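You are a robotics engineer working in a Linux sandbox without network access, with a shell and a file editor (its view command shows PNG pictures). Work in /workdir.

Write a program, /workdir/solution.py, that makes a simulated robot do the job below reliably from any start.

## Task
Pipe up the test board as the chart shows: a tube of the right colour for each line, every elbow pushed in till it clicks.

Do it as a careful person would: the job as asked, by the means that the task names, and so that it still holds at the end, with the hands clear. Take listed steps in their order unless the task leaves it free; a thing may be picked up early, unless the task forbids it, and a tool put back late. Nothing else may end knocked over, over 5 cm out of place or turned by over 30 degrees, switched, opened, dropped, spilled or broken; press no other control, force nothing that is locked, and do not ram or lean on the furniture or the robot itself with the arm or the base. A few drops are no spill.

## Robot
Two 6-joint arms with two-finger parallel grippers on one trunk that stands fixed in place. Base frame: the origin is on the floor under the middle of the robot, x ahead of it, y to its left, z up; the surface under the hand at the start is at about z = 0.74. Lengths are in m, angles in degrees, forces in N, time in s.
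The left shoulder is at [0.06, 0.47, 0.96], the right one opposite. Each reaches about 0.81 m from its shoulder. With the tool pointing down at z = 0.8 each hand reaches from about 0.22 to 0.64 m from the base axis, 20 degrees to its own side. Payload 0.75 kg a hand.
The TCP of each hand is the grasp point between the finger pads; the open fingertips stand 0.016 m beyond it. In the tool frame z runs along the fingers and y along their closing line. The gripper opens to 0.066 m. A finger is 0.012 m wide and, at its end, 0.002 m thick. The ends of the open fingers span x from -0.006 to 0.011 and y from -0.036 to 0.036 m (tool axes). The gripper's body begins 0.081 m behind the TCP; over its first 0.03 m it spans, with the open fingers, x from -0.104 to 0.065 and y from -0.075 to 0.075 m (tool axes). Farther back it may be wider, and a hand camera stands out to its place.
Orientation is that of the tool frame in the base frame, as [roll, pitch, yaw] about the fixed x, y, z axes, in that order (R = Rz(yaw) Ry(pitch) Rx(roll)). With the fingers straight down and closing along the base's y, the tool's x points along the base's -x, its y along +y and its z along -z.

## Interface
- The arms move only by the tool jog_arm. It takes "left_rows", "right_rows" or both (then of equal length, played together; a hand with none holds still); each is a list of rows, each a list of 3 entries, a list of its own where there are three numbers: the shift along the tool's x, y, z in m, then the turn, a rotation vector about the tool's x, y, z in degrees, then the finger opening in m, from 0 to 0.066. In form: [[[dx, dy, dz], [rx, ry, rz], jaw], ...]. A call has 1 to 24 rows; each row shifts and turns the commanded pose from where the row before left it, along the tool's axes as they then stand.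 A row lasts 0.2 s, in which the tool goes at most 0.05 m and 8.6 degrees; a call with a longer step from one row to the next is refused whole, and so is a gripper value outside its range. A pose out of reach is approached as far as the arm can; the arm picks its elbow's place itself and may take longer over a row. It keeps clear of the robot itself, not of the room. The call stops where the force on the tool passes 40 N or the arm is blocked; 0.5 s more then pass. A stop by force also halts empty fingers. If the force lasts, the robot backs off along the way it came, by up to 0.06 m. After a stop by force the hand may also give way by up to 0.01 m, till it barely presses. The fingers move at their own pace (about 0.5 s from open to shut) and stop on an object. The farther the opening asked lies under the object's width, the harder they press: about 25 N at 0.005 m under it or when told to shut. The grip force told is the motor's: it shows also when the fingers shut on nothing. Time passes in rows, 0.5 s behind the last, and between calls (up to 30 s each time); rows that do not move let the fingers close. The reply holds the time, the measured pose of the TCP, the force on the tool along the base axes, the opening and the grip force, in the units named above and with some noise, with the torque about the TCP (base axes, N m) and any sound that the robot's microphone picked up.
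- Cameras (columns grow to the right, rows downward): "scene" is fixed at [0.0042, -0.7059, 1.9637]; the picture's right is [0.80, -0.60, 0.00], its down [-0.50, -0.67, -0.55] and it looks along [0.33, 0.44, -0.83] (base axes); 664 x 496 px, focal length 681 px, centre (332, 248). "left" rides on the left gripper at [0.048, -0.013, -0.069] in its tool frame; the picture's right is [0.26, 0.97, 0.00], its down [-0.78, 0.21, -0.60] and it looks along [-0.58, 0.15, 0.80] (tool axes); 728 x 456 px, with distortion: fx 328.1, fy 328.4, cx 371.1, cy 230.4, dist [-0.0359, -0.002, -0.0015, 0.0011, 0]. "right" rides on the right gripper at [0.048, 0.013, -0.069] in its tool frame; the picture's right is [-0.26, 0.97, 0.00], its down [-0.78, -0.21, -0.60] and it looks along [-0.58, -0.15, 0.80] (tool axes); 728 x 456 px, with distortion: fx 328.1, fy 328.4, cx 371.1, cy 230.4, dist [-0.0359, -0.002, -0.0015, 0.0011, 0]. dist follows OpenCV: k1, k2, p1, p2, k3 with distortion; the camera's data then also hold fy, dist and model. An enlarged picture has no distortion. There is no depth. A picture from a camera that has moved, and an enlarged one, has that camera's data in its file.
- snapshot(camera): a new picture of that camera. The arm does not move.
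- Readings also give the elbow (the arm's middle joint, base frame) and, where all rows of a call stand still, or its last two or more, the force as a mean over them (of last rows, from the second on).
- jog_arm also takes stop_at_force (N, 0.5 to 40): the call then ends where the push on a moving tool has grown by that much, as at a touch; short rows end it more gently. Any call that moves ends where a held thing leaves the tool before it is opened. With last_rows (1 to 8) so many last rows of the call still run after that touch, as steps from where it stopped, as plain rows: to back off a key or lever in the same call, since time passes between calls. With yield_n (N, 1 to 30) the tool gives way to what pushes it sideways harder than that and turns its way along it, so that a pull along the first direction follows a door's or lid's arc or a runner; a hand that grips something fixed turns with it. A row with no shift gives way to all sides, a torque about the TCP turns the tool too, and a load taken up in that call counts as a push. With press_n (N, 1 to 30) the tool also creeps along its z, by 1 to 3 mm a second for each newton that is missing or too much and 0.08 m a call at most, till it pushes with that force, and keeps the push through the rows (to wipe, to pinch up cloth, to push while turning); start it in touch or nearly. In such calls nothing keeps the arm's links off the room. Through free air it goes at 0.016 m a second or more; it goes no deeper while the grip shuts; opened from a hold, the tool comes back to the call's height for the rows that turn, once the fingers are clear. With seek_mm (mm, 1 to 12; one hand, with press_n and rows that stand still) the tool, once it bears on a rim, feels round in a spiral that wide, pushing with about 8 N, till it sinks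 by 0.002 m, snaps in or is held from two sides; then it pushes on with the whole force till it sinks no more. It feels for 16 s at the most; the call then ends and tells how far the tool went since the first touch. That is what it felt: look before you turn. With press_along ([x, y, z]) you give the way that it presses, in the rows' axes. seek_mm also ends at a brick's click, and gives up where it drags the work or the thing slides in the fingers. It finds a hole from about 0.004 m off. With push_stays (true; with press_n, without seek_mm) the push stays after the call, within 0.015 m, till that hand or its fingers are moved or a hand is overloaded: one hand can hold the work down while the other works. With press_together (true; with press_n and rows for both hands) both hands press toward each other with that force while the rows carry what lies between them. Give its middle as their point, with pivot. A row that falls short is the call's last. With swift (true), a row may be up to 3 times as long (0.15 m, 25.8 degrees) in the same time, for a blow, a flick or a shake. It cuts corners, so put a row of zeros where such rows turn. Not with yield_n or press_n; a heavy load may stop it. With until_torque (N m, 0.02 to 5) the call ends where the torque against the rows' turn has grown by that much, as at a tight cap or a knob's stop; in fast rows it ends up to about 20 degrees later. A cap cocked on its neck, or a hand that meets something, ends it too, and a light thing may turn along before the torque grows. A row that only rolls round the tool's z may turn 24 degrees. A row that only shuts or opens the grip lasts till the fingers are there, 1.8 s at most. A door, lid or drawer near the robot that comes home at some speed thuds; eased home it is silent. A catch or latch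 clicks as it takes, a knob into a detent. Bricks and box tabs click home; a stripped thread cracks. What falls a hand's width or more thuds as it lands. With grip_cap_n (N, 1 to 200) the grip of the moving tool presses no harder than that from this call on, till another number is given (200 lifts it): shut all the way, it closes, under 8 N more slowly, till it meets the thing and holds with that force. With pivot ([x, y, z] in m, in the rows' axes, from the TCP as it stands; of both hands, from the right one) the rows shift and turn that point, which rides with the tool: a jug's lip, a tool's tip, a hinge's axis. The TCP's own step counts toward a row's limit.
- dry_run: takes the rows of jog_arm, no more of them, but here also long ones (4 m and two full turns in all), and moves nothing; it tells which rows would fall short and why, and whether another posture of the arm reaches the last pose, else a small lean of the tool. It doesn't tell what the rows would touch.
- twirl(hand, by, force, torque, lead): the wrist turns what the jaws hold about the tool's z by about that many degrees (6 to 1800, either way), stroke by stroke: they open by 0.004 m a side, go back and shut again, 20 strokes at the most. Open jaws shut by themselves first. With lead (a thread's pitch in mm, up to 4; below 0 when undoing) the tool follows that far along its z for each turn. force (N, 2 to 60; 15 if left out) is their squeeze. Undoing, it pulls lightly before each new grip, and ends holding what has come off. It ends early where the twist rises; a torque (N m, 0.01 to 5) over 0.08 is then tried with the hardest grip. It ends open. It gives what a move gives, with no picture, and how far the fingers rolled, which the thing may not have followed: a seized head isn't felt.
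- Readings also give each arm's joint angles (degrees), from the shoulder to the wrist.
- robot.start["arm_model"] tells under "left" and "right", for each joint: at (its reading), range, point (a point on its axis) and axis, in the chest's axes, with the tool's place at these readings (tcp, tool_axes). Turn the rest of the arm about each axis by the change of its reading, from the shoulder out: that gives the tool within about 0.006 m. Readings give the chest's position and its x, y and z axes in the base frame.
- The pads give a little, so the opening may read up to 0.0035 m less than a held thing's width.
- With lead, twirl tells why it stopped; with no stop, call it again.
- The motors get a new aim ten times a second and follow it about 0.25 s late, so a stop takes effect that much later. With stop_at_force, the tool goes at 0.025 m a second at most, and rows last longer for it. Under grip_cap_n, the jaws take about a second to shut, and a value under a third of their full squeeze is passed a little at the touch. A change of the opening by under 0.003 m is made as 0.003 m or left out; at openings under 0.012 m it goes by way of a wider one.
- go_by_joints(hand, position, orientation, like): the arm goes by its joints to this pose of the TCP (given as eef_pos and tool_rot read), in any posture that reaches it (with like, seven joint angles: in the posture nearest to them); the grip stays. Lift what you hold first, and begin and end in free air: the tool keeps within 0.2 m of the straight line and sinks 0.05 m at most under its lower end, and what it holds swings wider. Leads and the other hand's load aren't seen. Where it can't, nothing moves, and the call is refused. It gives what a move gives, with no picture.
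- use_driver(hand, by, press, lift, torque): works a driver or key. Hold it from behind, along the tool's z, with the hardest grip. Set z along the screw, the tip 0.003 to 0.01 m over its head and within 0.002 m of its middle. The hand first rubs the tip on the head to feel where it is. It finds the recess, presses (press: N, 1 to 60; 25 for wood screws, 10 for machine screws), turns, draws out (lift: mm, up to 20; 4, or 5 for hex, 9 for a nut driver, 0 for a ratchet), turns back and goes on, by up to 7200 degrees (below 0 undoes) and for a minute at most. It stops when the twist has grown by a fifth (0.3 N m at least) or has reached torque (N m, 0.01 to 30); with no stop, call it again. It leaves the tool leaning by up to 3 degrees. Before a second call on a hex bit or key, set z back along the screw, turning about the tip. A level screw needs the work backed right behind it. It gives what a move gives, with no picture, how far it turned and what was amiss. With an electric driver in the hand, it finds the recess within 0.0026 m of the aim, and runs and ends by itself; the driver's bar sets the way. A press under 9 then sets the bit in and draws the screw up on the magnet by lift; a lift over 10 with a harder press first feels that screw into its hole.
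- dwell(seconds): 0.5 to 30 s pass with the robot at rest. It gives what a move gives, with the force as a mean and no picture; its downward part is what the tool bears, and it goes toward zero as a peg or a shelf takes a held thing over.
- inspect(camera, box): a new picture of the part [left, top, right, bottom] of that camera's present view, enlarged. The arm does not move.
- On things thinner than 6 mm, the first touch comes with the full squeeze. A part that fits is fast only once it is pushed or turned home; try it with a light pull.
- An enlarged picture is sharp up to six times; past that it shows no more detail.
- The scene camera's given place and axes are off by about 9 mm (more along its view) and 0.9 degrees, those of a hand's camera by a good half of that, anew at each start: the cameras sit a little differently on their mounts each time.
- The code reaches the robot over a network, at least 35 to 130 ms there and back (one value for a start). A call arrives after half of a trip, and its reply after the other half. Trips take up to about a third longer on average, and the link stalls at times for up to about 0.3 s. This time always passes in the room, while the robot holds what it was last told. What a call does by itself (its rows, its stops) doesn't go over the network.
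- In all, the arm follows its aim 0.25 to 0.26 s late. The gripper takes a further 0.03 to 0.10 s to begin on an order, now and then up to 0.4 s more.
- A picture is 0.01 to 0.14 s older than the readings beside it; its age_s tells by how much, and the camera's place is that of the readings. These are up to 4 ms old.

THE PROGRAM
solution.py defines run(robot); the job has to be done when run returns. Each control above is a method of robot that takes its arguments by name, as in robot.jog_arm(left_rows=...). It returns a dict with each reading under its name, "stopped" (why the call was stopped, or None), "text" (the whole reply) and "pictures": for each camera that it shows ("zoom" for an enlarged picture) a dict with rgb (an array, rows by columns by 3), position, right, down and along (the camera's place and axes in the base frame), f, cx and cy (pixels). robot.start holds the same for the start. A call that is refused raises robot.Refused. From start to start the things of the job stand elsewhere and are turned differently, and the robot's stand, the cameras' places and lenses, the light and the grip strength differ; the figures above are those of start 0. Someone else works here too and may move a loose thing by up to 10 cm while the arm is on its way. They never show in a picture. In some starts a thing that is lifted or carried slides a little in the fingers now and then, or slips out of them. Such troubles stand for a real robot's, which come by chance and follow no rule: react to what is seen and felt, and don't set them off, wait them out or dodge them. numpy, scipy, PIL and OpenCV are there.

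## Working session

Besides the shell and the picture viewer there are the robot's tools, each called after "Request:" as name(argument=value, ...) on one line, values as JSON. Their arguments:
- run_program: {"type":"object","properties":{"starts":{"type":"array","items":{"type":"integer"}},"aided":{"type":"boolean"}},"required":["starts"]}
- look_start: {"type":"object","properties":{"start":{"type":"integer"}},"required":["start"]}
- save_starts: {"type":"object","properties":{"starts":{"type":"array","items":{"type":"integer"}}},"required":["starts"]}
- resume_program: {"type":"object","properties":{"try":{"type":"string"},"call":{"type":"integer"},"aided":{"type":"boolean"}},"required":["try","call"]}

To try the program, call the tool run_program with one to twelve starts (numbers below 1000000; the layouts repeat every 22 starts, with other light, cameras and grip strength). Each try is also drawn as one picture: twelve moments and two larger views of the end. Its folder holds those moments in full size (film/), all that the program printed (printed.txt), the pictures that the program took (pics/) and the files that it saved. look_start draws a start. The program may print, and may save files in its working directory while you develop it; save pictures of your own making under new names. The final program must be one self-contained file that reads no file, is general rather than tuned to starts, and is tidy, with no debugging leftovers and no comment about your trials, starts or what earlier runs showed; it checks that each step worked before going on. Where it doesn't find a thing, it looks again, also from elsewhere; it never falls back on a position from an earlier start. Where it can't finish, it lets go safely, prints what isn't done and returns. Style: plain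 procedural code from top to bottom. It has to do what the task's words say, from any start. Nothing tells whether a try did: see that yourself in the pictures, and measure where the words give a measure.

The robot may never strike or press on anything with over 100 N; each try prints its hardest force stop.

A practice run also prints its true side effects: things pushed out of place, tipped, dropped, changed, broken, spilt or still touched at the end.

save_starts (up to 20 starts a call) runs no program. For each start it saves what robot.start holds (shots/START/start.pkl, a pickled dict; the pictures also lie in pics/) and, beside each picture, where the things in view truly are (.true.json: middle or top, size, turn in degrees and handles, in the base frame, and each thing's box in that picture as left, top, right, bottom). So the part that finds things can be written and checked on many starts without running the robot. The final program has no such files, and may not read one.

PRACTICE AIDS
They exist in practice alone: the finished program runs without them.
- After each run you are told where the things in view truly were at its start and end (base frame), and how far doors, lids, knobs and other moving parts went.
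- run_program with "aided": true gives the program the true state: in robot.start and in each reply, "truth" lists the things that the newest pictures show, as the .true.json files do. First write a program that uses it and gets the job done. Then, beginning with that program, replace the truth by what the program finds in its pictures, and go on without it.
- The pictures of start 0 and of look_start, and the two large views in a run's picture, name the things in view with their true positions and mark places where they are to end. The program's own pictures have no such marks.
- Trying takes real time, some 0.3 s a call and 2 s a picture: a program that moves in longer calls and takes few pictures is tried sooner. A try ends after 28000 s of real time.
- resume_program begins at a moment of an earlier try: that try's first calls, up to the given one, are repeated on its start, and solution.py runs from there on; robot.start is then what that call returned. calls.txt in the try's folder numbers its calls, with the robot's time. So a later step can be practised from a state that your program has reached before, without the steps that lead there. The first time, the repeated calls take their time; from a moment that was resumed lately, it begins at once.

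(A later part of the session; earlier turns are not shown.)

```bash
cd /workdir; cat src/a_head.py src/b_move.py src/b_room.py
```

```text
import itertools
import time
from types import SimpleNamespace as Record

import cv2
import numpy as np
from scipy.spatial.transform import Rotation

cv2.setNumThreads(1)
DEG = np.pi / 180
HANDS = ("left", "right")
OTHER = {"left": "right", "right": "left"}
UP = np.array([0.0, 0.0, 1.0])
world = Record()  # all that the program knows; filled by begin()


class Setback(Exception):
    """A step did not work out; the caller makes things safe and tries again."""


# ---------------------------------------------------------------- geometry

def unit(v):
    return v / np.maximum(np.linalg.norm(v, axis=-1, keepdims=True), 1e-12)


def length(v):
    return np.linalg.norm(v, axis=-1)


def turn(axis, angle):
    """Rotation matrices about the x, y or z axis (0, 1, 2)."""
    angle = np.asarray(angle, float)
    i, j = (axis + 1) % 3, (axis + 2) % 3
    rot = np.zeros(angle.shape + (3, 3))
    rot[..., axis, axis] = 1
    rot[..., i, i] = rot[..., j, j] = np.cos(angle)
    rot[..., j, i] = np.sin(angle)
    rot[..., i, j] = -rot[..., j, i]
    return rot


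def frame(rot=np.eye(3), origin=(0, 0, 0)):
    rot, origin = np.asarray(rot, float), np.asarray(origin, float)
    pose = np.zeros(np.broadcast_shapes(rot.shape[:-2], origin.shape[:-1]) + (4, 4))
    pose[..., :3, :3], pose[..., :3, 3], pose[..., 3, 3] = rot, origin, 1
    return pose


def inverse(pose):
    rot = np.swapaxes(pose[..., :3, :3], -1, -2)
    return frame(rot, -(rot @ pose[..., :3, 3:])[..., 0])


def place(pose, points):
    """Points given in the frame(s) `pose`, in the outer frame."""
    points = np.asarray(points, float)
    if points.ndim == 1:
        return pose[..., :3, :3] @ points + pose[..., :3, 3]
    return points @ np.swapaxes(pose[..., :3, :3], -1, -2) + pose[..., None, :3, 3]


def shifted(pose, shift):
    return frame(pose[..., :3, :3], pose[..., :3, 3] + shift)


def nudge(v):
    """The frame(s) of a rotation vector v[:3] and a shift v[3:]."""
    return frame(Rotation.from_rotvec(v[..., :3]).as_matrix(), v[..., 3:6])


def rotvec(rot):
    return Rotation.from_matrix(rot).as_rotvec()


def misfit(a, b):
    """Distance and angle between two poses."""
    return length(a[:3, 3] - b[:3, 3]), length(rotvec(a[:3, :3].T @ b[:3, :3]))


def angle_between(a, b):
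    return np.arccos(np.clip(np.sum(unit(a) * unit(b), axis=-1), -1, 1))


# ---------------------------------------------------------------- arm kinematics

SIDE = {"left": -1, "right": 1}
UPPER_ARM = np.array([0.05955, 0.0, 0.3])
FOREARM, WRIST_TO_TCP = 0.3, 0.1997
JOINT_LOW = np.array([-170, -100, 20, -168, 14, -170]) * DEG
JOINT_HIGH = np.array([170, 66, 170, 168, 121, 170]) * DEG


def arm_chain(hand, q):
    """The arm's middle joint, its wrist and the tool's pose at joint angles q."""
    side = SIDE[hand]
    base = turn(2, side * q[..., 0])
    fore = base @ turn(1, q[..., 1] + q[..., 2])
    rot = fore @ turn(2, side * q[..., 3]) @ turn(1, q[..., 4]) @ turn(2, side * q[..., 5])
    middle = world.shoulder[hand] + base @ turn(1, q[..., 1]) @ UPPER_ARM
    wrist = middle + FOREARM * fore[..., 2]
    return middle, wrist, frame(rot, wrist + WRIST_TO_TCP * rot[..., 2])


def forward(hand, q):
    return arm_chain(hand, q)[2]


def solve_joints(hand, pose):
    """Joint angles for the tool pose(s), and the margin to the nearest joint limit."""
    side, upper = SIDE[hand], length(UPPER_ARM)
    kink = np.arctan2(UPPER_ARM[0], UPPER_ARM[2])
    wrist = pose[..., :3, 3] - WRIST_TO_TCP * pose[..., :3, 2] - world.shoulder[hand]
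    cosine = (length(wrist) ** 2 - upper ** 2 - FOREARM ** 2) / (2 * upper * FOREARM)
    bend = np.arccos(np.clip(cosine, -1, 1))
    swing = np.arctan2(wrist[..., 1], wrist[..., 0])
    lean = (np.arctan2(length(wrist[..., :2]), wrist[..., 2])
            - np.arctan2(FOREARM * np.sin(bend), upper + FOREARM * np.cos(bend)))
    rest = np.swapaxes(turn(2, swing) @ turn(1, lean + bend), -1, -2) @ pose[..., :3, :3]
    q = np.stack([side * swing, lean - kink, bend + kink,
                  side * np.arctan2(rest[..., 1, 2], rest[..., 0, 2]),
                  np.arccos(np.clip(rest[..., 2, 2], -1, 1)),
                  side * np.arctan2(rest[..., 2, 1], -rest[..., 2, 0])], axis=-1)
    return q, np.where(cosine > 1, -1.0, joint_margin(hand, q))


def joint_margin(hand, q):
    read = q - world.offset[hand]
    return np.minimum(read - JOINT_LOW, JOINT_HIGH - read).min(axis=-1)


def joints_for_reading(hand, near, pose):
    """The joint readings near `near` that go with the finer reading of the tool's pose."""
    poses = forward(hand, near + np.vstack([np.zeros(6), 1e-5 * np.eye(6)]))
    poses = np.concatenate([poses, pose[None]])
    gaps = np.hstack([(poses[1:, :3, 3] - poses[0, :3, 3]) / 1e-4,
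                      rotvec(poses[1:, :3, :3] @ poses[0, :3, :3].T) / (0.04 * DEG)])
    slope = gaps[:6].T / 1e-5
    return near + np.linalg.solve(slope.T @ slope + np.eye(6) / (0.1 * DEG) ** 2, slope.T @ gaps[6])


def tool_pose(point, tilt, heading, roll):
    """The tool at `point`, tilted from straight down toward `heading`, rolled about itself."""
    return frame(turn(2, heading) @ turn(1, np.pi - np.asarray(tilt)) @ turn(2, roll), point)


# ---------------------------------------------------------------- moving

JAW_OPEN = 0.066
STICTION = np.array([0.15, 0.85, 0.35, 0.15, 0.15, 0.2]) * DEG  # half of each joint's dead band


def read_pose(reply, hand):
    rot = Rotation.from_euler("xyz", reply[hand + "_tool_rot"], degrees=True).as_matrix()
    return frame(rot, reply[hand + "_eef_pos"])


def take_readings(reply):
    world.reply = reply
    for hand in HANDS:
        near = np.delete(reply[hand + "_joint angles"], 2) * DEG
        world.read[hand] = joints_for_reading(hand, near, read_pose(reply, hand))
    return reply


def joints(hand):
    return world.read[hand] + world.offset[hand]


def tool(hand):
    """Where the tool truly is."""
    return forward(hand, joints(hand))


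def opening(hand):
    return world.reply[hand + "_opening"]


def sag(hand, q):
    """How far a joint's command has to lead for the arm's weight alone."""
    reach = length(forward(hand, q)[..., :2, 3] - world.shoulder[hand][:2])
    lead = np.zeros(np.shape(q))
    lead[..., 1] = -(1.6 * reach - 0.3) * DEG
    return lead


def rows_between(poses, jaw):
    steps = inverse(poses[:-1]) @ poses[1:]
    return [[step[:3, 3].tolist(), (rotvec(step[:3, :3]) / DEG).tolist(), jaw] for step in steps]


def spread(hand, path, stride):
    """Commanded poses along a path of joint angles, eased and spaced for rows of `stride`."""
    fine = np.linspace(0, len(path) - 1, 24 * len(path))
    dense = np.stack([np.interp(fine, np.arange(len(path)), column) for column in path.T], axis=1)
    poses = forward(hand, dense)
    steps = inverse(poses[:-1]) @ poses[1:]
    cost = np.maximum.reduce([length(steps[:, :3, 3]) / stride,
                              length(rotvec(steps[:, :3, :3])) / (7.5 * DEG),
                              np.abs(np.diff(dense, axis=0)).max(axis=1) / (12 * DEG)])
    return dense, np.concatenate([[0], np.cumsum(cost + 1e-9)])


def send(paths, stride=0.04, rest=0, **options):
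    """Play paths of commanded joint angles, one for each hand that is to move."""
    spreads = {hand: spread(hand, np.vstack([world.command[hand], path]), stride)
               for hand, path in paths.items()}
    count = int(max(cost[-1] for _, cost in spreads.values()) * 1.05) + 1
    speed = np.concatenate([[0.5], np.ones(count - 1), [0.5]]) if count > 1 else np.ones(1)
    share = np.concatenate([[0], np.cumsum(speed) / speed.sum(), np.ones(rest)])
    plans = {hand: np.stack([np.interp(share * cost[-1], cost, column) for column in dense.T], axis=1)
             for hand, (dense, cost) in spreads.items()}
    for first in range(0, len(share) - 1, 24):
        parts = {hand: plan[first:first + 25] for hand, plan in plans.items()}
        rows = {hand + "_rows": rows_between(forward(hand, part), world.jaw[hand])
                for hand, part in parts.items()}
        reply = take_readings(world.robot.jog_arm(**rows, **options))
        for hand, part in parts.items():
            world.command[hand] = world.read[hand] if reply["stopped"] else part[-1]
        if reply["stopped"]:
            break
    return reply


def commands_for(hand, path):
    """Commands that bring the joints along `path` in spite of their weight and friction."""
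    path = np.vstack([joints(hand), path])
    lead = world.command[hand] - world.read[hand] - sag(hand, path[0])
    commands = []
    for before, after in zip(path[:-1], path[1:]):
        step = after - before
        wanted = np.sign(step) * np.where(np.abs(step) > 2 * DEG, STICTION,
                                          np.maximum(np.sign(step) * lead, 0.8 * STICTION))
        lead = lead + np.minimum(np.abs(step) / (0.1 * DEG), 1) * (wanted - lead)
        commands.append(after - world.offset[hand] + sag(hand, after) + lead)
    return np.array(commands)


def follow(paths, **options):
    """Move along paths of true joint angles."""
    reply = send({hand: commands_for(hand, path) for hand, path in paths.items()}, **options)
    if reply["stopped"]:
        raise Setback("the arm was stopped: " + reply["stopped"])


def straight(hand, target, start=None):
    """Joint angles along the straight way to a tool pose, or None where it cannot be gone."""
    start = tool(hand) if start is None else start
    distance, angle = misfit(start, target)
    share = np.linspace(0, 1, int(max(distance / 0.02, angle / (8 * DEG))) + 2)[:, None]
    rot = Rotation.from_rotvec(share * rotvec(start[:3, :3].T @ target[:3, :3])).as_matrix()
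    poses = frame(start[:3, :3] @ rot, start[:3, 3] + share * (target[:3, 3] - start[:3, 3]))
    q, margin = solve_joints(hand, poses)
    if margin[1:].min() < min(margin[0], 0) - 3 * DEG or np.abs(np.diff(q, axis=0)).max() > 45 * DEG:
        return None
    return q[1:]


def glide(hand, target, **options):
    path = straight(hand, target)
    if path is None:
        raise Setback("a pose is out of reach")
    follow({hand: path}, **options)


def settle(hand, target, tolerance=0.0008, tries=5):
    """Bring the fingertips to a pose in free air, correcting by the readings."""
    for _ in range(tries):
        distance, angle = misfit(tool(hand), target)
        if distance < tolerance and angle < 1.5 * DEG:
            break
        glide(hand, target, stride=0.015)
    return misfit(tool(hand), target)[0]


def set_jaw(hand, width, **options):
    world.jaw[hand] = float(width)
    rows = [[[0, 0, 0], [0, 0, 0], float(width)]] * 2
    return take_readings(world.robot.jog_arm(**{hand + "_rows": rows}, **options))



# ---------------------------------------------------------------- keeping clear

TABLE_Z, PORT_HEIGHT = 0.74, 0.033
TIP = 0.016  # from the tool's point to the fingertips
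# What is screwed to the table, in mm from the board: x from and to, y from and to, height.
FIXTURES = np.array([
    (-155, 170, -128, 98, 10), (-143, 163, -120, 92, 30), (-27, 13, 43, 83, 42), (130, 158, -105, 12, 45),
    (-372, -180, 106, 137, 18), (-372, -180, -166, -134, 18), (194, 340, 106, 137, 18), (194, 340, -166, -134, 18),
    (-800, -440, 92, 140, 135), (-800, -460, -15, 35, 40), (-800, -440, -114, -60, 50)]) / 1000


def hand_balls(hand, jaw):
    """Balls (x, y, z, radius) in the tool's frame that fill the gripper; the fingers come first."""
    balls = []
    for z in (14.6, 11, 6, 0, -8, -18, -31, -46, -64):
        half, radius = min(6 + 0.3 * (16 - z), 25), min(1 + 0.22 * (16 - z), 15)
        balls += [(x, side * (jaw * 500 + radius), z, radius) for side in (-1, 1)
                  for x in np.linspace(radius - half, half - radius, int(0.7 * half / radius) + 1 + (z < 0))]
    balls += [(x, y, -95, 19) for x in (-6, 14) for y in (-61, -30, 0, 30, 61)]
    balls += [(53, 13 * SIDE[hand], -79, 16), (-87, -8, -116, 30), (-87, 8, -116, 30), (-48, 0, -122, 22),
              (0, 0, -125, 30), (0, 0, -160, 40), (0, 0, -200, 40)]
    return np.array(balls) / 1000


FINGER_BALLS = int((hand_balls("left", 0)[:, 2] > -0.07).sum())


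def arm_balls(hand, q, jaw=None):
    """Middles and radii of the balls that fill a hand and its forearm."""
    middle, wrist, pose = arm_chain(hand, q)
    balls = hand_balls(hand, opening(hand) if jaw is None else jaw)
    forearm = wrist[..., None, :] + np.linspace(0.15, 1, 6)[:, None] * (middle - wrist)[..., None, :]
    return np.concatenate([place(pose, balls[:, :3]), forearm], axis=-2), np.append(balls[:, 3], [0.04] * 6)


def ball_gaps(first, second):
    """The least gap between two sets of balls."""
    a, b = np.float32(first[0] - [0.45, 0, 0.9]), np.float32(second[0] - [0.45, 0, 0.9])
    squares = (a * a).sum(-1)[..., None] + (b * b).sum(-1)[..., None, :] - 2 * a @ np.swapaxes(b, -1, -2)
    return (np.sqrt(np.maximum(squares, 0)) - np.float32(first[1][:, None] + second[1])).min(axis=(-2, -1))


def box_distance(points, low, high):
    return length(np.maximum(np.maximum(np.asarray(low) - points, points - high), 0))


def room_distance(points):
    """How far points are from the table and from all that stands on it."""
    flat = points.reshape(-1, 3)
    x, y, z = np.float32(place(inverse(world.board), flat) + PORT_HEIGHT * UP).T
    distance = np.minimum(z, box_distance(place(inverse(world.chart[0]), flat), *world.chart[1:]))
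    for left, right, front, back, top in np.float32(FIXTURES):
        distance = np.minimum(distance, np.sqrt((x - np.clip(x, left, right)) ** 2 + (y - np.clip(y, front, back)) ** 2
                                                + np.maximum(z - top, 0) ** 2))
    return distance.reshape(points.shape[:-1])


def room_gaps(balls):
    return (room_distance(balls[0]) - balls[1]).min(axis=-1)


def gaps_at(postures, jaws={}):
    """The least gap of the arms to the room and to one another; an arm not named stays as it is."""
    balls = {hand: arm_balls(hand, postures.get(hand, joints(hand)), jaws.get(hand)) for hand in HANDS}
    gaps = ball_gaps(balls["left"], balls["right"])
    for hand in postures:
        gaps = np.minimum(gaps, room_gaps(balls[hand]))
    return gaps


def reach_with_wrist(hand, points, wrists):
    """Joint angles that bring the tool to points with the wrist's three angles given."""
    upper, kink = length(UPPER_ARM), np.arctan2(UPPER_ARM[0], UPPER_ARM[2])
    fore = FOREARM * UP + WRIST_TO_TCP * (turn(2, SIDE[hand] * wrists[..., 0]) @ turn(1, wrists[..., 1]))[..., 2]
    span, crook = length(fore[..., ::2]), np.arctan2(fore[..., 0], fore[..., 2])
    x, y, z = np.moveaxis(points - world.shoulder[hand], -1, 0)
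    out = np.sqrt(np.maximum(x * x + y * y - fore[..., 1] ** 2, 1e-6))
    bend = np.arccos(np.clip((out * out + z * z - upper ** 2 - span ** 2) / (2 * upper * span), -1, 1))
    lean = np.arctan2(out, z) - np.arctan2(span * np.sin(bend), upper + span * np.cos(bend))
    swing = np.arctan2(y, x) - np.arctan2(fore[..., 1], out)
    return np.concatenate([np.stack([SIDE[hand] * swing, lean - kink, bend + kink - crook], axis=-1), wrists], axis=-1)


def leg(starts, ends):
    """Paths on which the tools go straight while the wrists turn evenly."""
    spans = {hand: [np.append(forward(hand, q)[:3, 3], q[3:]) for q in (starts[hand], ends[hand])] for hand in ends}
    count = max(length(b[:3] - a[:3]) / 0.015 + np.abs(b[3:] - a[3:]).max() / (7 * DEG) for a, b in spans.values())
    lines = {hand: np.linspace(a, b, int(count) + 2) for hand, (a, b) in spans.items()}
    return {hand: reach_with_wrist(hand, line[:, :3], line[:, 3:]) for hand, line in lines.items()}


def plan_route(goals, room=0.015):
    """Paths to goal postures that keep clear of everything, by way of a third posture if need be."""
    starts = {hand: joints(hand) for hand in goals}

    def slack(paths):
        margin = np.min([joint_margin(hand, path) for hand, path in paths.items()], axis=0)
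        return np.array([gaps_at(paths) - room, load_slack(paths), 0.1 * margin])

    first, last = (slack({hand: q[None] for hand, q in postures.items()}) for postures in (starts, goals))

    def is_free(paths, low_start, low_end):
        values = slack(paths)
        steps = np.arange(values.shape[1])
        least = np.minimum(np.minimum(low_start + 0.002 * steps, low_end + 0.002 * steps[::-1]) - 0.002, 0)
        return np.all(values >= least)

    paths = leg(starts, goals)
    if is_free(paths, first, last):
        return paths
    for attempt in range(300):
        stray, share = min(0.2 + attempt / 80, 1.5), world.dice.choice([0, 1, world.dice.uniform(), world.dice.uniform()])
        together = world.dice.normal([0, 0, 0.05], 0.07, 3)
        via = {}
        for hand, path in paths.items():
            q = path[int(share * (len(path) - 1))]
            via[hand] = reach_with_wrist(hand, forward(hand, q)[:3, 3] + stray * (together + world.dice.normal(0, 0.04, 3)),
                                         q[3:] + stray * world.dice.normal(0, 0.5, 3))
        if slack({hand: q[None] for hand, q in via.items()}).min() > 0:
            there, on = leg(starts, via), leg(via, goals)
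            if is_free(there, first, 0) and is_free(on, 0, last):
                return {hand: np.vstack([there[hand], on[hand][1:]]) for hand in goals}
    return None


TUBE_LENGTH = 0.268  # from the middle of one elbow to the other's
OUTLET = np.array([0.028, 0, 0])  # in an elbow's frame, where its tube can begin to bend
SPAN = 0.215  # the most that two such outlets can be apart


def outlet(hand, q):
    """Where the long part of the tube leaves a hand."""
    return place(forward(hand, q), world.grip[hand].outlet)


def load_slack(postures):
    """How far the tube in the hands is from being pulled taut, dragged or wound round an arm."""
    postures = {hand: postures.get(hand, joints(hand)) for hand in HANDS}
    ends = [outlet(hand, q) for hand, q in postures.items() if world.grip[hand]]
    slack = np.ones(np.broadcast_shapes(*[q.shape[:-1] for q in postures.values()]))
    if not ends:
        return slack
    hangs = len(ends) == 1 and world.anchor is None
    if len(ends) == 1:
        ends.append(ends[0] + world.hanging if hangs else world.anchor)
    share = np.linspace(0, 1, 24)
    tube = ends[0][..., None, :] + share[:, None] * (ends[1] - ends[0])[..., None, :], 0.004 + 0.015 * share * hangs
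    for hand, q in postures.items():
        slack = np.minimum(slack, ball_gaps(tube, arm_balls(hand, q)) - (0 if world.grip[hand] else 0.008))
    return np.minimum(slack, room_gaps(tube) - 0.04 if hangs else world.span - length(ends[1] - ends[0]))


def go(goals, **options):
    """Move the arms to goal postures; False if no way was found."""
    paths = plan_route(goals)
    if paths:
        follow({hand: path[1:] for hand, path in paths.items()}, **options)
    return bool(paths)


def travel(hand, target, **options):
    q, margin = solve_joints(hand, target)
    if margin < -2 * DEG or not go({hand: q}, **options):
        raise Setback(f"the {hand} arm finds no free way")


def posture_cost(hand, poses):
    """Joint angles for tool poses and how awkward they are; infinite where out of reach."""
    q, margin = solve_joints(hand, poses)
    return q, np.where(margin > 3 * DEG, np.exp(-np.abs(margin) / (8 * DEG)), np.inf)


def best_postures(poses, costs, room=0.02, fixed={}):
    """Numbers and joint angles of the tool poses at which all is clear, the cheapest first."""
    postures = {}
    for hand in poses:
        postures[hand], awkward = posture_cost(hand, poses[hand])
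        costs = costs + awkward + 0.15 * length(postures[hand] - joints(hand))
    order = np.argsort(costs)[:min(np.isfinite(costs).sum(), 1000)]
    for first in range(0, len(order), 100):
        batch = {hand: q[order[first:first + 100]] for hand, q in postures.items()}
        both = {**{hand: q[None] for hand, q in fixed.items()}, **batch}
        clear = [room_gaps(arm_balls(hand, q)) > room for hand, q in batch.items()]
        clear += [ball_gaps(*[arm_balls(hand, both.get(hand, joints(hand))) for hand in HANDS]) > room, load_slack(both) > 0.002]
        for n in np.nonzero(np.all(clear, axis=0))[0]:
            yield order[first + n], {**fixed, **{hand: q[n] for hand, q in batch.items()}}


def go_to_first(choices, what, **options):
    """Go to the first of the postures to which there is a way; returns its number."""
    for number, goals in itertools.islice(choices, 8):
        if go(goals, **options):
            return number
    raise Setback("no way was found to " + what)
```

```bash
cd /workdir; cat src/c_camera.py src/d_board.py src/e_elbow.py
```

```text
# ---------------------------------------------------------------- pictures

def nominal_mount(hand):
    side = SIDE[hand]
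    right = unit(np.array([-0.2558 * side, 0.9667, 0.0]))
    along = unit(np.array([-0.5769, -0.1527 * side, 0.8024]))
    return frame(np.column_stack([right, np.cross(along, right), along]),
                 [0.0478, 0.01265 * side, -0.06935])


def given_pose(picture):
    u, _, v = np.linalg.svd(np.column_stack([picture["right"], picture["down"], picture["along"]]))
    return frame(u @ v, picture["position"])


def camera_at(hand, q):
    return forward(hand, q) @ world.mount[hand]


def make_view(hand, picture):
    given = shifted(given_pose(picture), -world.camera_bias[hand])
    world.read[hand] = joints_for_reading(hand, world.read[hand], given @ inverse(nominal_mount(hand)))
    fingers = [[part[:FINGER_BALLS] for part in arm_balls(side, joints(side))] for side in HANDS]
    return Record(hand=hand, rgb=picture["rgb"], read=world.read[hand], pose=camera_at(hand, joints(hand)),
                  fingers=[np.concatenate(parts) for parts in zip(*fingers)],
                  focal=np.array([picture["f"], picture.get("fy", picture["f"])]),
                  centre=np.array([picture["cx"], picture["cy"]]), dist=picture.get("dist"))


def project(view, points, pose=None):
    """Pixels of points in a view; `pose` puts the camera elsewhere."""
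    local = place(inverse(view.pose if pose is None else pose), points)
    xy = local[..., :2] / np.maximum(local[..., 2:], 1e-3)
    if view.dist is not None:
        k1, k2, p1, p2, k3 = view.dist
        x, y = xy[..., 0], xy[..., 1]
        r = np.minimum(x * x + y * y, 3)
        gain = 1 + r * (k1 + r * (k2 + r * k3))
        xy = np.stack([x * gain + 2 * p1 * x * y + p2 * (r + 2 * x * x),
                       y * gain + p1 * (r + 2 * y * y) + 2 * p2 * x * y], axis=-1)
    return xy * view.focal + view.centre


def rays(view, pixels):
    xy = (np.asarray(pixels, float).reshape(-1, 2) - view.centre) / view.focal
    if view.dist is not None and len(xy):
        xy = cv2.undistortPoints(xy[:, None], np.eye(3), np.asarray(view.dist, float))[:, 0]
    return unit(np.column_stack([xy, np.ones(len(xy))]) @ view.pose[:3, :3].T)


def in_picture(view, pixels, border=0):
    size = np.array(view.rgb.shape[1::-1])
    return np.all((pixels >= border) & (pixels <= size - 1 - border), axis=-1)


def behind_fingers(view, points):
    sights, (middles, radii) = points - view.pose[:3, 3], view.fingers
    middles = middles - view.pose[:3, 3]
    along = np.minimum(unit(sights) @ middles.T, length(sights)[:, None])
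    return np.any(length(along[..., None] * unit(sights)[:, None] - middles) < radii + 0.0012, axis=1)


def snapshot(hand):
    return make_view(hand, world.robot.snapshot(camera=hand)["pictures"][hand])


def close_up(hand, point, radius):
    """An enlarged picture of what lies within `radius` of a point; None if it is out of view."""
    lens, camera = world.lens[hand], camera_at(hand, joints(hand))
    depth = place(inverse(camera), point)[2]
    size = np.array(lens.rgb.shape[1::-1])
    middle = project(lens, point, camera)
    if depth < 0.02 or not in_picture(lens, middle, 2):
        return None
    half = size * np.clip(radius * lens.focal[0] / depth / size[1], 1 / 12, 1 / 2)
    middle = np.clip(middle, half, size - half)
    box = np.concatenate([middle - half, middle + half]).round().astype(int).tolist()
    return make_view(hand, world.robot.inspect(camera=hand, box=box)["pictures"]["zoom"])


def flatten(view, plane, xs, ys, image=None):
    """The picture as it lies on the x-y plane of the frame `plane`."""
    grid = np.stack([*np.meshgrid(xs, ys), np.zeros((len(ys), len(xs)))], axis=-1)
    pixels = project(view, place(plane, grid)).astype(np.float32)
    return cv2.remap(view.rgb if image is None else image, pixels[..., 0], pixels[..., 1], cv2.INTER_LINEAR)


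# ---------------------------------------------------------------- the board, and calibration on it

# The ports' mouths in the board's frame: x to the right, y away from the robot.
PORTS = {name: np.array([x, y, 0]) / 1000 for name, (x, y) in {
    "1": (-109, 48), "2": (-109, -10), "3": (-109, -68), "G": (-49, 70), "C": (105, 74),
    "X": (-49, 0), "A": (-16, 0), "B": (17, 0), "P": (50, 0), "UP": (105, -6),
    "IN": (-49, -78), "OUT": (-13, -78), "AUX": (25, -78), "DOWN": (105, -66)}.items()}
PORT_POINTS = np.array(list(PORTS.values()))


def find_rings(view, plane, half_x, half_y, least_brass, step=0.0007):
    """Middles of the rings on a plane: concentric edges, inside a rim that is so much more yellow."""
    xs, ys = np.arange(-half_x, half_x, step), np.arange(-half_y, half_y, step)
    image = cv2.GaussianBlur(flatten(view, plane, xs, ys).astype(np.float32), (0, 0), 0.6)
    dx, dy = cv2.Sobel(image, -1, 1, 0) / 8, cv2.Sobel(image, -1, 0, 1) / 8
    ones = np.ones(3, np.float32)
    xx, yy, xy = (dx * dx) @ ones, (dy * dy) @ ones, (dx * dy) @ ones
    power = xx + yy + 0.5 * cv2.GaussianBlur(xx + yy, (0, 0), 0.002 / step) + 6
    reach = int(0.009 / step)
    y, x = np.mgrid[-reach:reach + 1, -reach:reach + 1] * step * 1000
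    radius, bearing = np.hypot(x, y), np.arctan2(y, x)
    weight = ((radius > 2.3) & (radius < 7.5)) / np.maximum(radius, 1)
    weight /= weight.sum()
    score = (cv2.filter2D((xx - yy) / power, -1, weight * np.cos(2 * bearing))
             + cv2.filter2D(2 * xy / power, -1, weight * np.sin(2 * bearing)))
    yellow = image @ np.float32([0.5, 0.5, -1]) / (image @ ones / 3 + 30)
    rim, core = (radius > 6.8) & (radius < 8.3), radius < 5.8
    brass = cv2.filter2D(yellow, -1, rim / rim.sum() - core / core.sum())
    peak = (score == cv2.dilate(score, np.ones((reach, reach)))) & (score > 0.28) & (brass > least_brass)
    i, j = np.nonzero(peak[1:-1, 1:-1])
    i, j = i + 1, j + 1
    across = (score[i, j + 1] - score[i, j - 1]) / (4 * score[i, j] - 2 * score[i, j + 1] - 2 * score[i, j - 1] + 1e-9)
    along = (score[i + 1, j] - score[i - 1, j]) / (4 * score[i, j] - 2 * score[i + 1, j] - 2 * score[i - 1, j] + 1e-9)
    return np.column_stack([xs[j] + across * step, ys[i] + along * step, np.zeros(len(i))])


def match_ports(rings, max_shift, max_turn):
    """The best way to lay the ports over the rings: port numbers and ring numbers."""
    best, pairs = 0, ([], [])
    for angle in np.arange(-max_turn, max_turn + 1, 2) * DEG:
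        for scale in (0.92, 0.96, 1, 1.04, 1.08):
            ports = scale * PORT_POINTS @ turn(2, angle).T
            shifts = (rings[:, None] - ports).reshape(-1, 3)
            shifts = shifts[length(shifts) < max_shift]
            if len(shifts):
                gaps = length((ports + shifts[:, None])[:, :, None] - rings)
                score = np.maximum(0, 1 - (gaps.min(axis=2) / 0.007) ** 2).sum(axis=1)
                if score.max() > best:
                    best, gaps = score.max(), gaps[score.argmax()]
                    found = np.nonzero(gaps.min(axis=1) < 0.007)[0]
                    pairs = found, gaps[found].argmin(axis=1)
    return pairs


def sight_ports(view, max_shift, max_turn):
    """Which ports a view shows and at which pixels; None if too few can be told."""
    rings = find_rings(view, world.board, 0.125 + max_shift, 0.1 + max_shift, 0.04)
    ports, found = match_ports(rings, max_shift, max_turn)
    if len(ports) < 6:
        return None
    lens = Record(focal=view.focal, centre=view.centre, dist=view.dist)
    return Record(hand=view.hand, read=view.read, lens=lens, ports=ports,
                  pixels=project(view, place(world.board, rings[found])))


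def fit_calibration(sightings):
    """Fit the board's pose, the joints' zero errors and the cameras' seats to all sightings."""
    arm_spread = [1 * DEG, 0.6 * DEG, 0.8 * DEG, 2.5 * DEG, 2 * DEG, 2.5 * DEG] + [0.4 * DEG] * 3 + [0.005] * 3
    spread_of = np.array([0.3, 0.1, 0.1, 0.0007] + 2 * arm_spread)

    def unpack(x):
        board = frame(turn(2, x[..., 0] - np.pi / 2), x[..., 1:4] + [0.46, -0.03, TABLE_Z + PORT_HEIGHT])
        return board, {hand: (x[..., at:at + 6], nominal_mount(hand) @ nudge(x[..., at + 6:at + 12]))
                       for hand, at in zip(HANDS, (4, 16))}

    def errors(x):
        board, arms = unpack(x)
        return np.concatenate([
            project(seen.lens, place(board, PORT_POINTS[seen.ports]),
                    forward(seen.hand, seen.read + arms[seen.hand][0]) @ arms[seen.hand][1]) - seen.pixels
            for seen in sightings], axis=1)

    x = world.calibration
    for slack in (30, 10, 3, 1.5, 1, 1, 1):
        error = errors(x + np.vstack([np.zeros(28), 1e-6 * np.eye(28)]))
        weight = np.repeat(1 / (1 + (length(error[0]) / slack) ** 2), 2) / 0.5 ** 2
        slope = (error[1:] - error[0]).reshape(28, -1) / 1e-6
        x = x - np.linalg.solve((slope * weight) @ slope.T + np.diag(spread_of ** -2),
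                                (slope * weight) @ error[0].ravel() + x / spread_of ** 2)
    world.calibration = x
    world.board, arms = unpack(x)
    for hand in HANDS:
        world.offset[hand], world.mount[hand] = arms[hand]
    return np.median(length(errors(x[None])))


def aim_camera(hand, point, distance, tilt, heading, roll, pixel_up=0.3):
    """Tool pose(s) from which the hand's camera sees `point` ahead of the fingertips."""
    pose = tool_pose(np.zeros(3), tilt, heading, roll)
    camera = pose @ world.mount[hand]
    sight = unit(camera[..., :3, 2] - pixel_up * camera[..., :3, 1])
    return shifted(pose, point - np.asarray(distance)[..., None] * sight - camera[..., :3, 3])


def outward(hand, point):
    """The heading from a hand's shoulder to a point."""
    return np.arctan2(*(point - world.shoulder[hand])[1::-1])


def calibration_postures(hand, count):
    """Postures that look at the board and differ as much as they can in the wrist."""
    draw = np.random.default_rng(0).uniform
    middle = world.board[:3, 3]
    poses = aim_camera(hand, middle, draw(0.24, 0.36, 1500), draw(0, 55, 1500) * DEG,
                       outward(hand, middle) + draw(-100, 100, 1500) * DEG, draw(-np.pi, np.pi, 1500))
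    q, margin = solve_joints(hand, poses)
    sight = unit(middle - (poses @ world.mount[hand])[:, :3, 3])
    q = q[(margin > 10 * DEG) & (sight[:, 2] < -0.72) & (poses[:, 2, 3] > 0.93) & (poses[:, 0, 3] < middle[0] + 0.03)]
    chosen = [q[np.argmin(length(q[:, 3:] - [0, 70 * DEG, 0]))]]
    while len(chosen) < count:
        gaps = length((q[:, None] - chosen) * [2, 2, 2, 1.3, 1.3, 0.6]).min(axis=1)
        chosen.append(q[gaps.argmax()])
    return sorted(chosen, key=lambda angles: angles[5])


def calibrate():
    """Find the board and learn from its ports how far the arms' readings are off."""
    sightings = []
    for hand in HANDS:
        park(OTHER[hand])
        for dx, dy in ((0, 0), (0, 0.07), (0, -0.07), (-0.06, 0), (0.06, 0)):
            middle = world.board[:3, 3] + [dx, dy, 0]
            travel(hand, aim_camera(hand, middle, 0.33, 42 * DEG, outward(hand, middle), SIDE[hand] * 150 * DEG))
            seen = sight_ports(snapshot(hand), 0.14, 26)
            if seen and len(seen.ports) >= 8:
                break
        else:
            raise Setback("the board was not found")
        sightings.append(seen)
        fit_calibration(sightings)
        postures = calibration_postures(hand, 9)
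        for number, q in enumerate(postures if joints(hand)[5] < 0 else postures[::-1]):
            travel(hand, forward(hand, q))
            seen = sight_ports(snapshot(hand), 0.04 if number < 4 else 0.02, 8)
            if seen:
                sightings.append(seen)
                error = fit_calibration(sightings)
        if sum(seen.hand == hand for seen in sightings) < 6 or error > 1:
            raise Setback("the arms could not be calibrated on the board")



# ---------------------------------------------------------------- seeing elbows

# A pixel's tint is its greenness and its yellowness. For each colour, the straight borders in that
# plane: weights of the two and an offset, scaled to give about 1 on the pure colour.
COLOURS = {"red": [(-4.6, 0, -0.15)], "yellow": [(5.2, 2.3, -0.62), (-7, 7, -0.3)],
           "green": [(3.4, 0, -0.33), (5, -5, 0.5)], "blue": [(0, -2.6, 0)]}
# An elbow's frame has z along the stem and x along the arm. Its parts: axis, from, to, radius.
PLASTIC = [(2, -0.0057, 0.0166, 0.0065), (2, -0.007, 0.017, 0.0053), (0, 0, 0.0165, 0.0055)]
STEEL = [(2, 0.017, 0.0292, 0.003), (2, 0.029, 0.030, 0.0024), (0, 0.0165, 0.019, 0.0048)]
COLOURED = [(2, -0.0063, 0.0165, 0.0062), (0, 0, 0.0163, 0.0053), (0, 0.019, 0.026, 0.002)]
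STEM_TIP = np.array([0, 0, 0.030])
BULK = np.array([0.0032, 0, 0.004])  # the middle of its plastic


def softened(view):
    return cv2.GaussianBlur(view.rgb.astype(np.float32), (0, 0), 0.7)


def colour_strength(view, colour):
    red, green, blue = cv2.split(softened(view))
    bright = np.maximum(np.maximum(np.maximum(red, green), blue) + 20, 80)
    greenness, yellowness = (green - 0.59 * red - 0.41 * blue) / bright, (0.5 * (red + green) - blue) / bright
    return np.min([a * greenness + b * yellowness + c for a, b, c in COLOURS[colour]], axis=0)


def stands_out(strength, least):
    """Where a colour is strong, up to the middle of its blurred edges."""
    window = np.ones((7, 7))
    return strength > np.clip((cv2.dilate(strength, window) + cv2.erode(strength, window)) / 2, least, 0.7)


def has_colour(view, colour):
    return stands_out(colour_strength(view, colour), 0.48)


def depth_in(mask):
    """For each pixel, how far it lies inside a mask; negative outside."""
    mask = cv2.morphologyEx(mask.astype(np.uint8), cv2.MORPH_CLOSE, np.ones((3, 3)))
    return cv2.distanceTransform(mask, cv2.DIST_L2, 5) - cv2.distanceTransform(1 - mask, cv2.DIST_L2, 5)


def sample(image, pixels):
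    spots = np.float32(pixels).reshape(-1, 2)
    rows = -(-len(spots) // 1000)
    spots = np.resize(spots, (rows, 1000, 2))
    values = cv2.remap(image, spots, None, cv2.INTER_LINEAR, borderMode=cv2.BORDER_REPLICATE)
    return values.reshape(rows * 1000, -1)[:pixels.size // 2].reshape(pixels.shape[:-1] + image.shape[2:])


def pixel_size(view, points):
    return place(inverse(view.pose), points)[..., 2] / view.focal[0]


def ray_gaps(view, elbows, directions, parts):
    """By how much each ray of a view misses the parts of the elbow(s); negative if it hits."""
    eye = np.float32(place(inverse(elbows), view.pose[:3, 3]))[..., None]
    ray = np.float32(np.swapaxes(elbows[..., :3, :3], -1, -2)) @ np.float32(directions.T)
    gaps = []
    for axis, low, high, radius in parts:
        (o, p, q), (a, b, c) = ([v[..., (axis + k) % 3, :] for k in range(3)] for v in (eye, ray))
        across = np.sqrt(b * b + c * c) + 1e-6
        side = np.abs(p * c - q * b) / across
        end = (np.abs(o - a * (p * b + q * c) / across ** 2 - (low + high) / 2) - (high - low) / 2) * across
        squash = np.abs(a) + 0.02
        cap = np.maximum(end, 0) / squash
        rim = np.sqrt(cap * cap + side * side) + 1e-9
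        gaps.append(np.maximum((rim - radius) * rim / np.sqrt((cap / squash) ** 2 + side * side + 1e-18),
                               np.minimum(end - squash * radius, 0) - np.maximum(rim - radius, 0)))
    return np.min(gaps, axis=0)


def improve(poses, errors, slack, stiffness):
    """One robust Gauss-Newton step for each pose; `errors` gives the errors of a stack of poses."""
    probes = np.vstack([np.zeros(6), np.diag([0.01] * 3 + [0.0001] * 3)])
    error = errors(poses[:, None] @ nudge(probes))
    slope = (error[:, 1:] - error[:, :1]) / probes[1:].sum(axis=1)[:, None]
    weighted = slope / (1 + (error[:, :1] / slack) ** 2)
    step = np.linalg.solve(weighted @ np.swapaxes(slope, 1, 2) + np.diag(stiffness),
                           -weighted @ error[:, 0, :, None])[..., 0]
    return poses @ nudge(step), np.log1p((error[:, 0] / slack) ** 2).mean(axis=1)


def match_elbow(views, colour, guesses, dark=0.3):
    """Of many guesses at an elbow's pose, the one that grows into the best match with the pictures."""
    middle = place(guesses, BULK).mean(axis=0)
    disc = np.mgrid[-0.024:0.024:0.0018, -0.024:0.024:0.0018].reshape(2, -1).T
    disc = disc[length(disc) < 0.024]
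    patches = []
    for view in views:
        scale = pixel_size(view, middle)
        pixels = project(view, middle) + disc / scale
        pixels = pixels[in_picture(view, pixels)]
        lit = sample(softened(view), pixels).max(axis=-1) > 64
        patches.append((view, rays(view, pixels), -scale * sample(depth_in(has_colour(view, colour)), pixels),
                        np.where(lit, 1, dark)))

    for blur, keep in zip([0.003] * 4 + [0.002] * 2 + [0.0012] * 3, (96, 48, 24, 16, 12, 8, 6, 4, 1)):
        def errors(poses):
            return np.concatenate([
                weight * (np.tanh(ray_gaps(view, poses, directions, COLOURED) / blur) - np.tanh(gaps / blur))
                for view, directions, gaps, weight in patches], axis=-1)
        guesses, cost = improve(guesses, errors, 1.0, [8] * 3 + [1e5] * 3)
        guesses = guesses[np.argsort(cost)[:keep]]
    return guesses[0], cost.min()


def skin(parts):
    """Points all over the parts' round faces."""
    angle = np.arange(0, 360, 10) * DEG
    return np.concatenate([np.roll(np.column_stack([np.full(36, at), radius * np.cos(angle), radius * np.sin(angle)]), axis, axis=1)
                           for axis, low, high, radius in parts for at in np.linspace(low, high, int((high - low) / 0.001) + 1)])


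def find_edges(view, elbow, colour, reach):
    """Rays through the picture's edges near the outline of an elbow, and the share of it that shows."""
    points = np.vstack([skin(PLASTIC), skin(STEEL)])
    pixels = project(view, place(elbow, points))
    gap, right, down = (ray_gaps(view, elbow, rays(view, pixels + step), PLASTIC + STEEL) for step in ((0, 0), (1, 0), (0, 1)))
    outer = (gap > -0.00004) & in_picture(view, pixels, 2)
    outer[outer] = ~behind_fingers(view, place(elbow, points[outer]))
    plastic = (np.arange(len(points)) < len(skin(PLASTIC)))[outer]
    normals = unit(np.column_stack([right - gap, down - gap])[outer]) / pixel_size(view, elbow[:3, 3])
    offsets = np.linspace(-reach, reach, 25)

    def profile(image, shift):
        return sample(image, pixels[outer][:, None] + (offsets + shift)[:, None] * normals[:, None])

    image, mask = cv2.GaussianBlur(view.rgb.astype(np.float32), (0, 0), 0.8), np.float32(has_colour(view, colour))
    contrast = length(profile(image, 0.0002) - profile(image, -0.0002))
    inside = np.maximum(profile(mask, -0.001), profile(mask, -0.002))
    contrast *= np.where(plastic[:, None], inside * (1 - profile(mask, 0.0005)), 1 - inside)
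    best = (contrast * np.exp(-0.5 * (offsets / reach) ** 2)).argmax(axis=1)
    found = (contrast.max(axis=1) > 12) & (best > 0) & (best < 24)
    return rays(view, (pixels[outer] + offsets[best, None] * normals)[found]), found.mean() if len(found) else 0


def sharpen_elbow(views, colour, elbow, stiffness=(1e-5,) * 3 + (0.05,) * 3):
    """An elbow's pose fitted to the edges in the pictures, and the share of its outline that fits."""
    for reach in (0.002, 0.0015, 0.001, 0.0007):
        edges = [find_edges(view, elbow, colour, reach) for view in views]

        def errors(poses):
            return np.concatenate([ray_gaps(view, poses, directions, PLASTIC + STEEL)
                                   for view, (directions, _) in zip(views, edges)], axis=-1)
        for _ in range(3):
            elbow = improve(elbow[None], errors, reach / 4, stiffness)[0][0]
    return elbow, np.mean([share for _, share in edges]) * np.mean(np.abs(errors(elbow)) < 0.0004)


def any_way_round(middle):
    """Guesses at the pose of an elbow of which only the place is known."""
    rot = Rotation.random(200, random_state=0).as_matrix()
    return frame(rot, middle - rot @ BULK)
```

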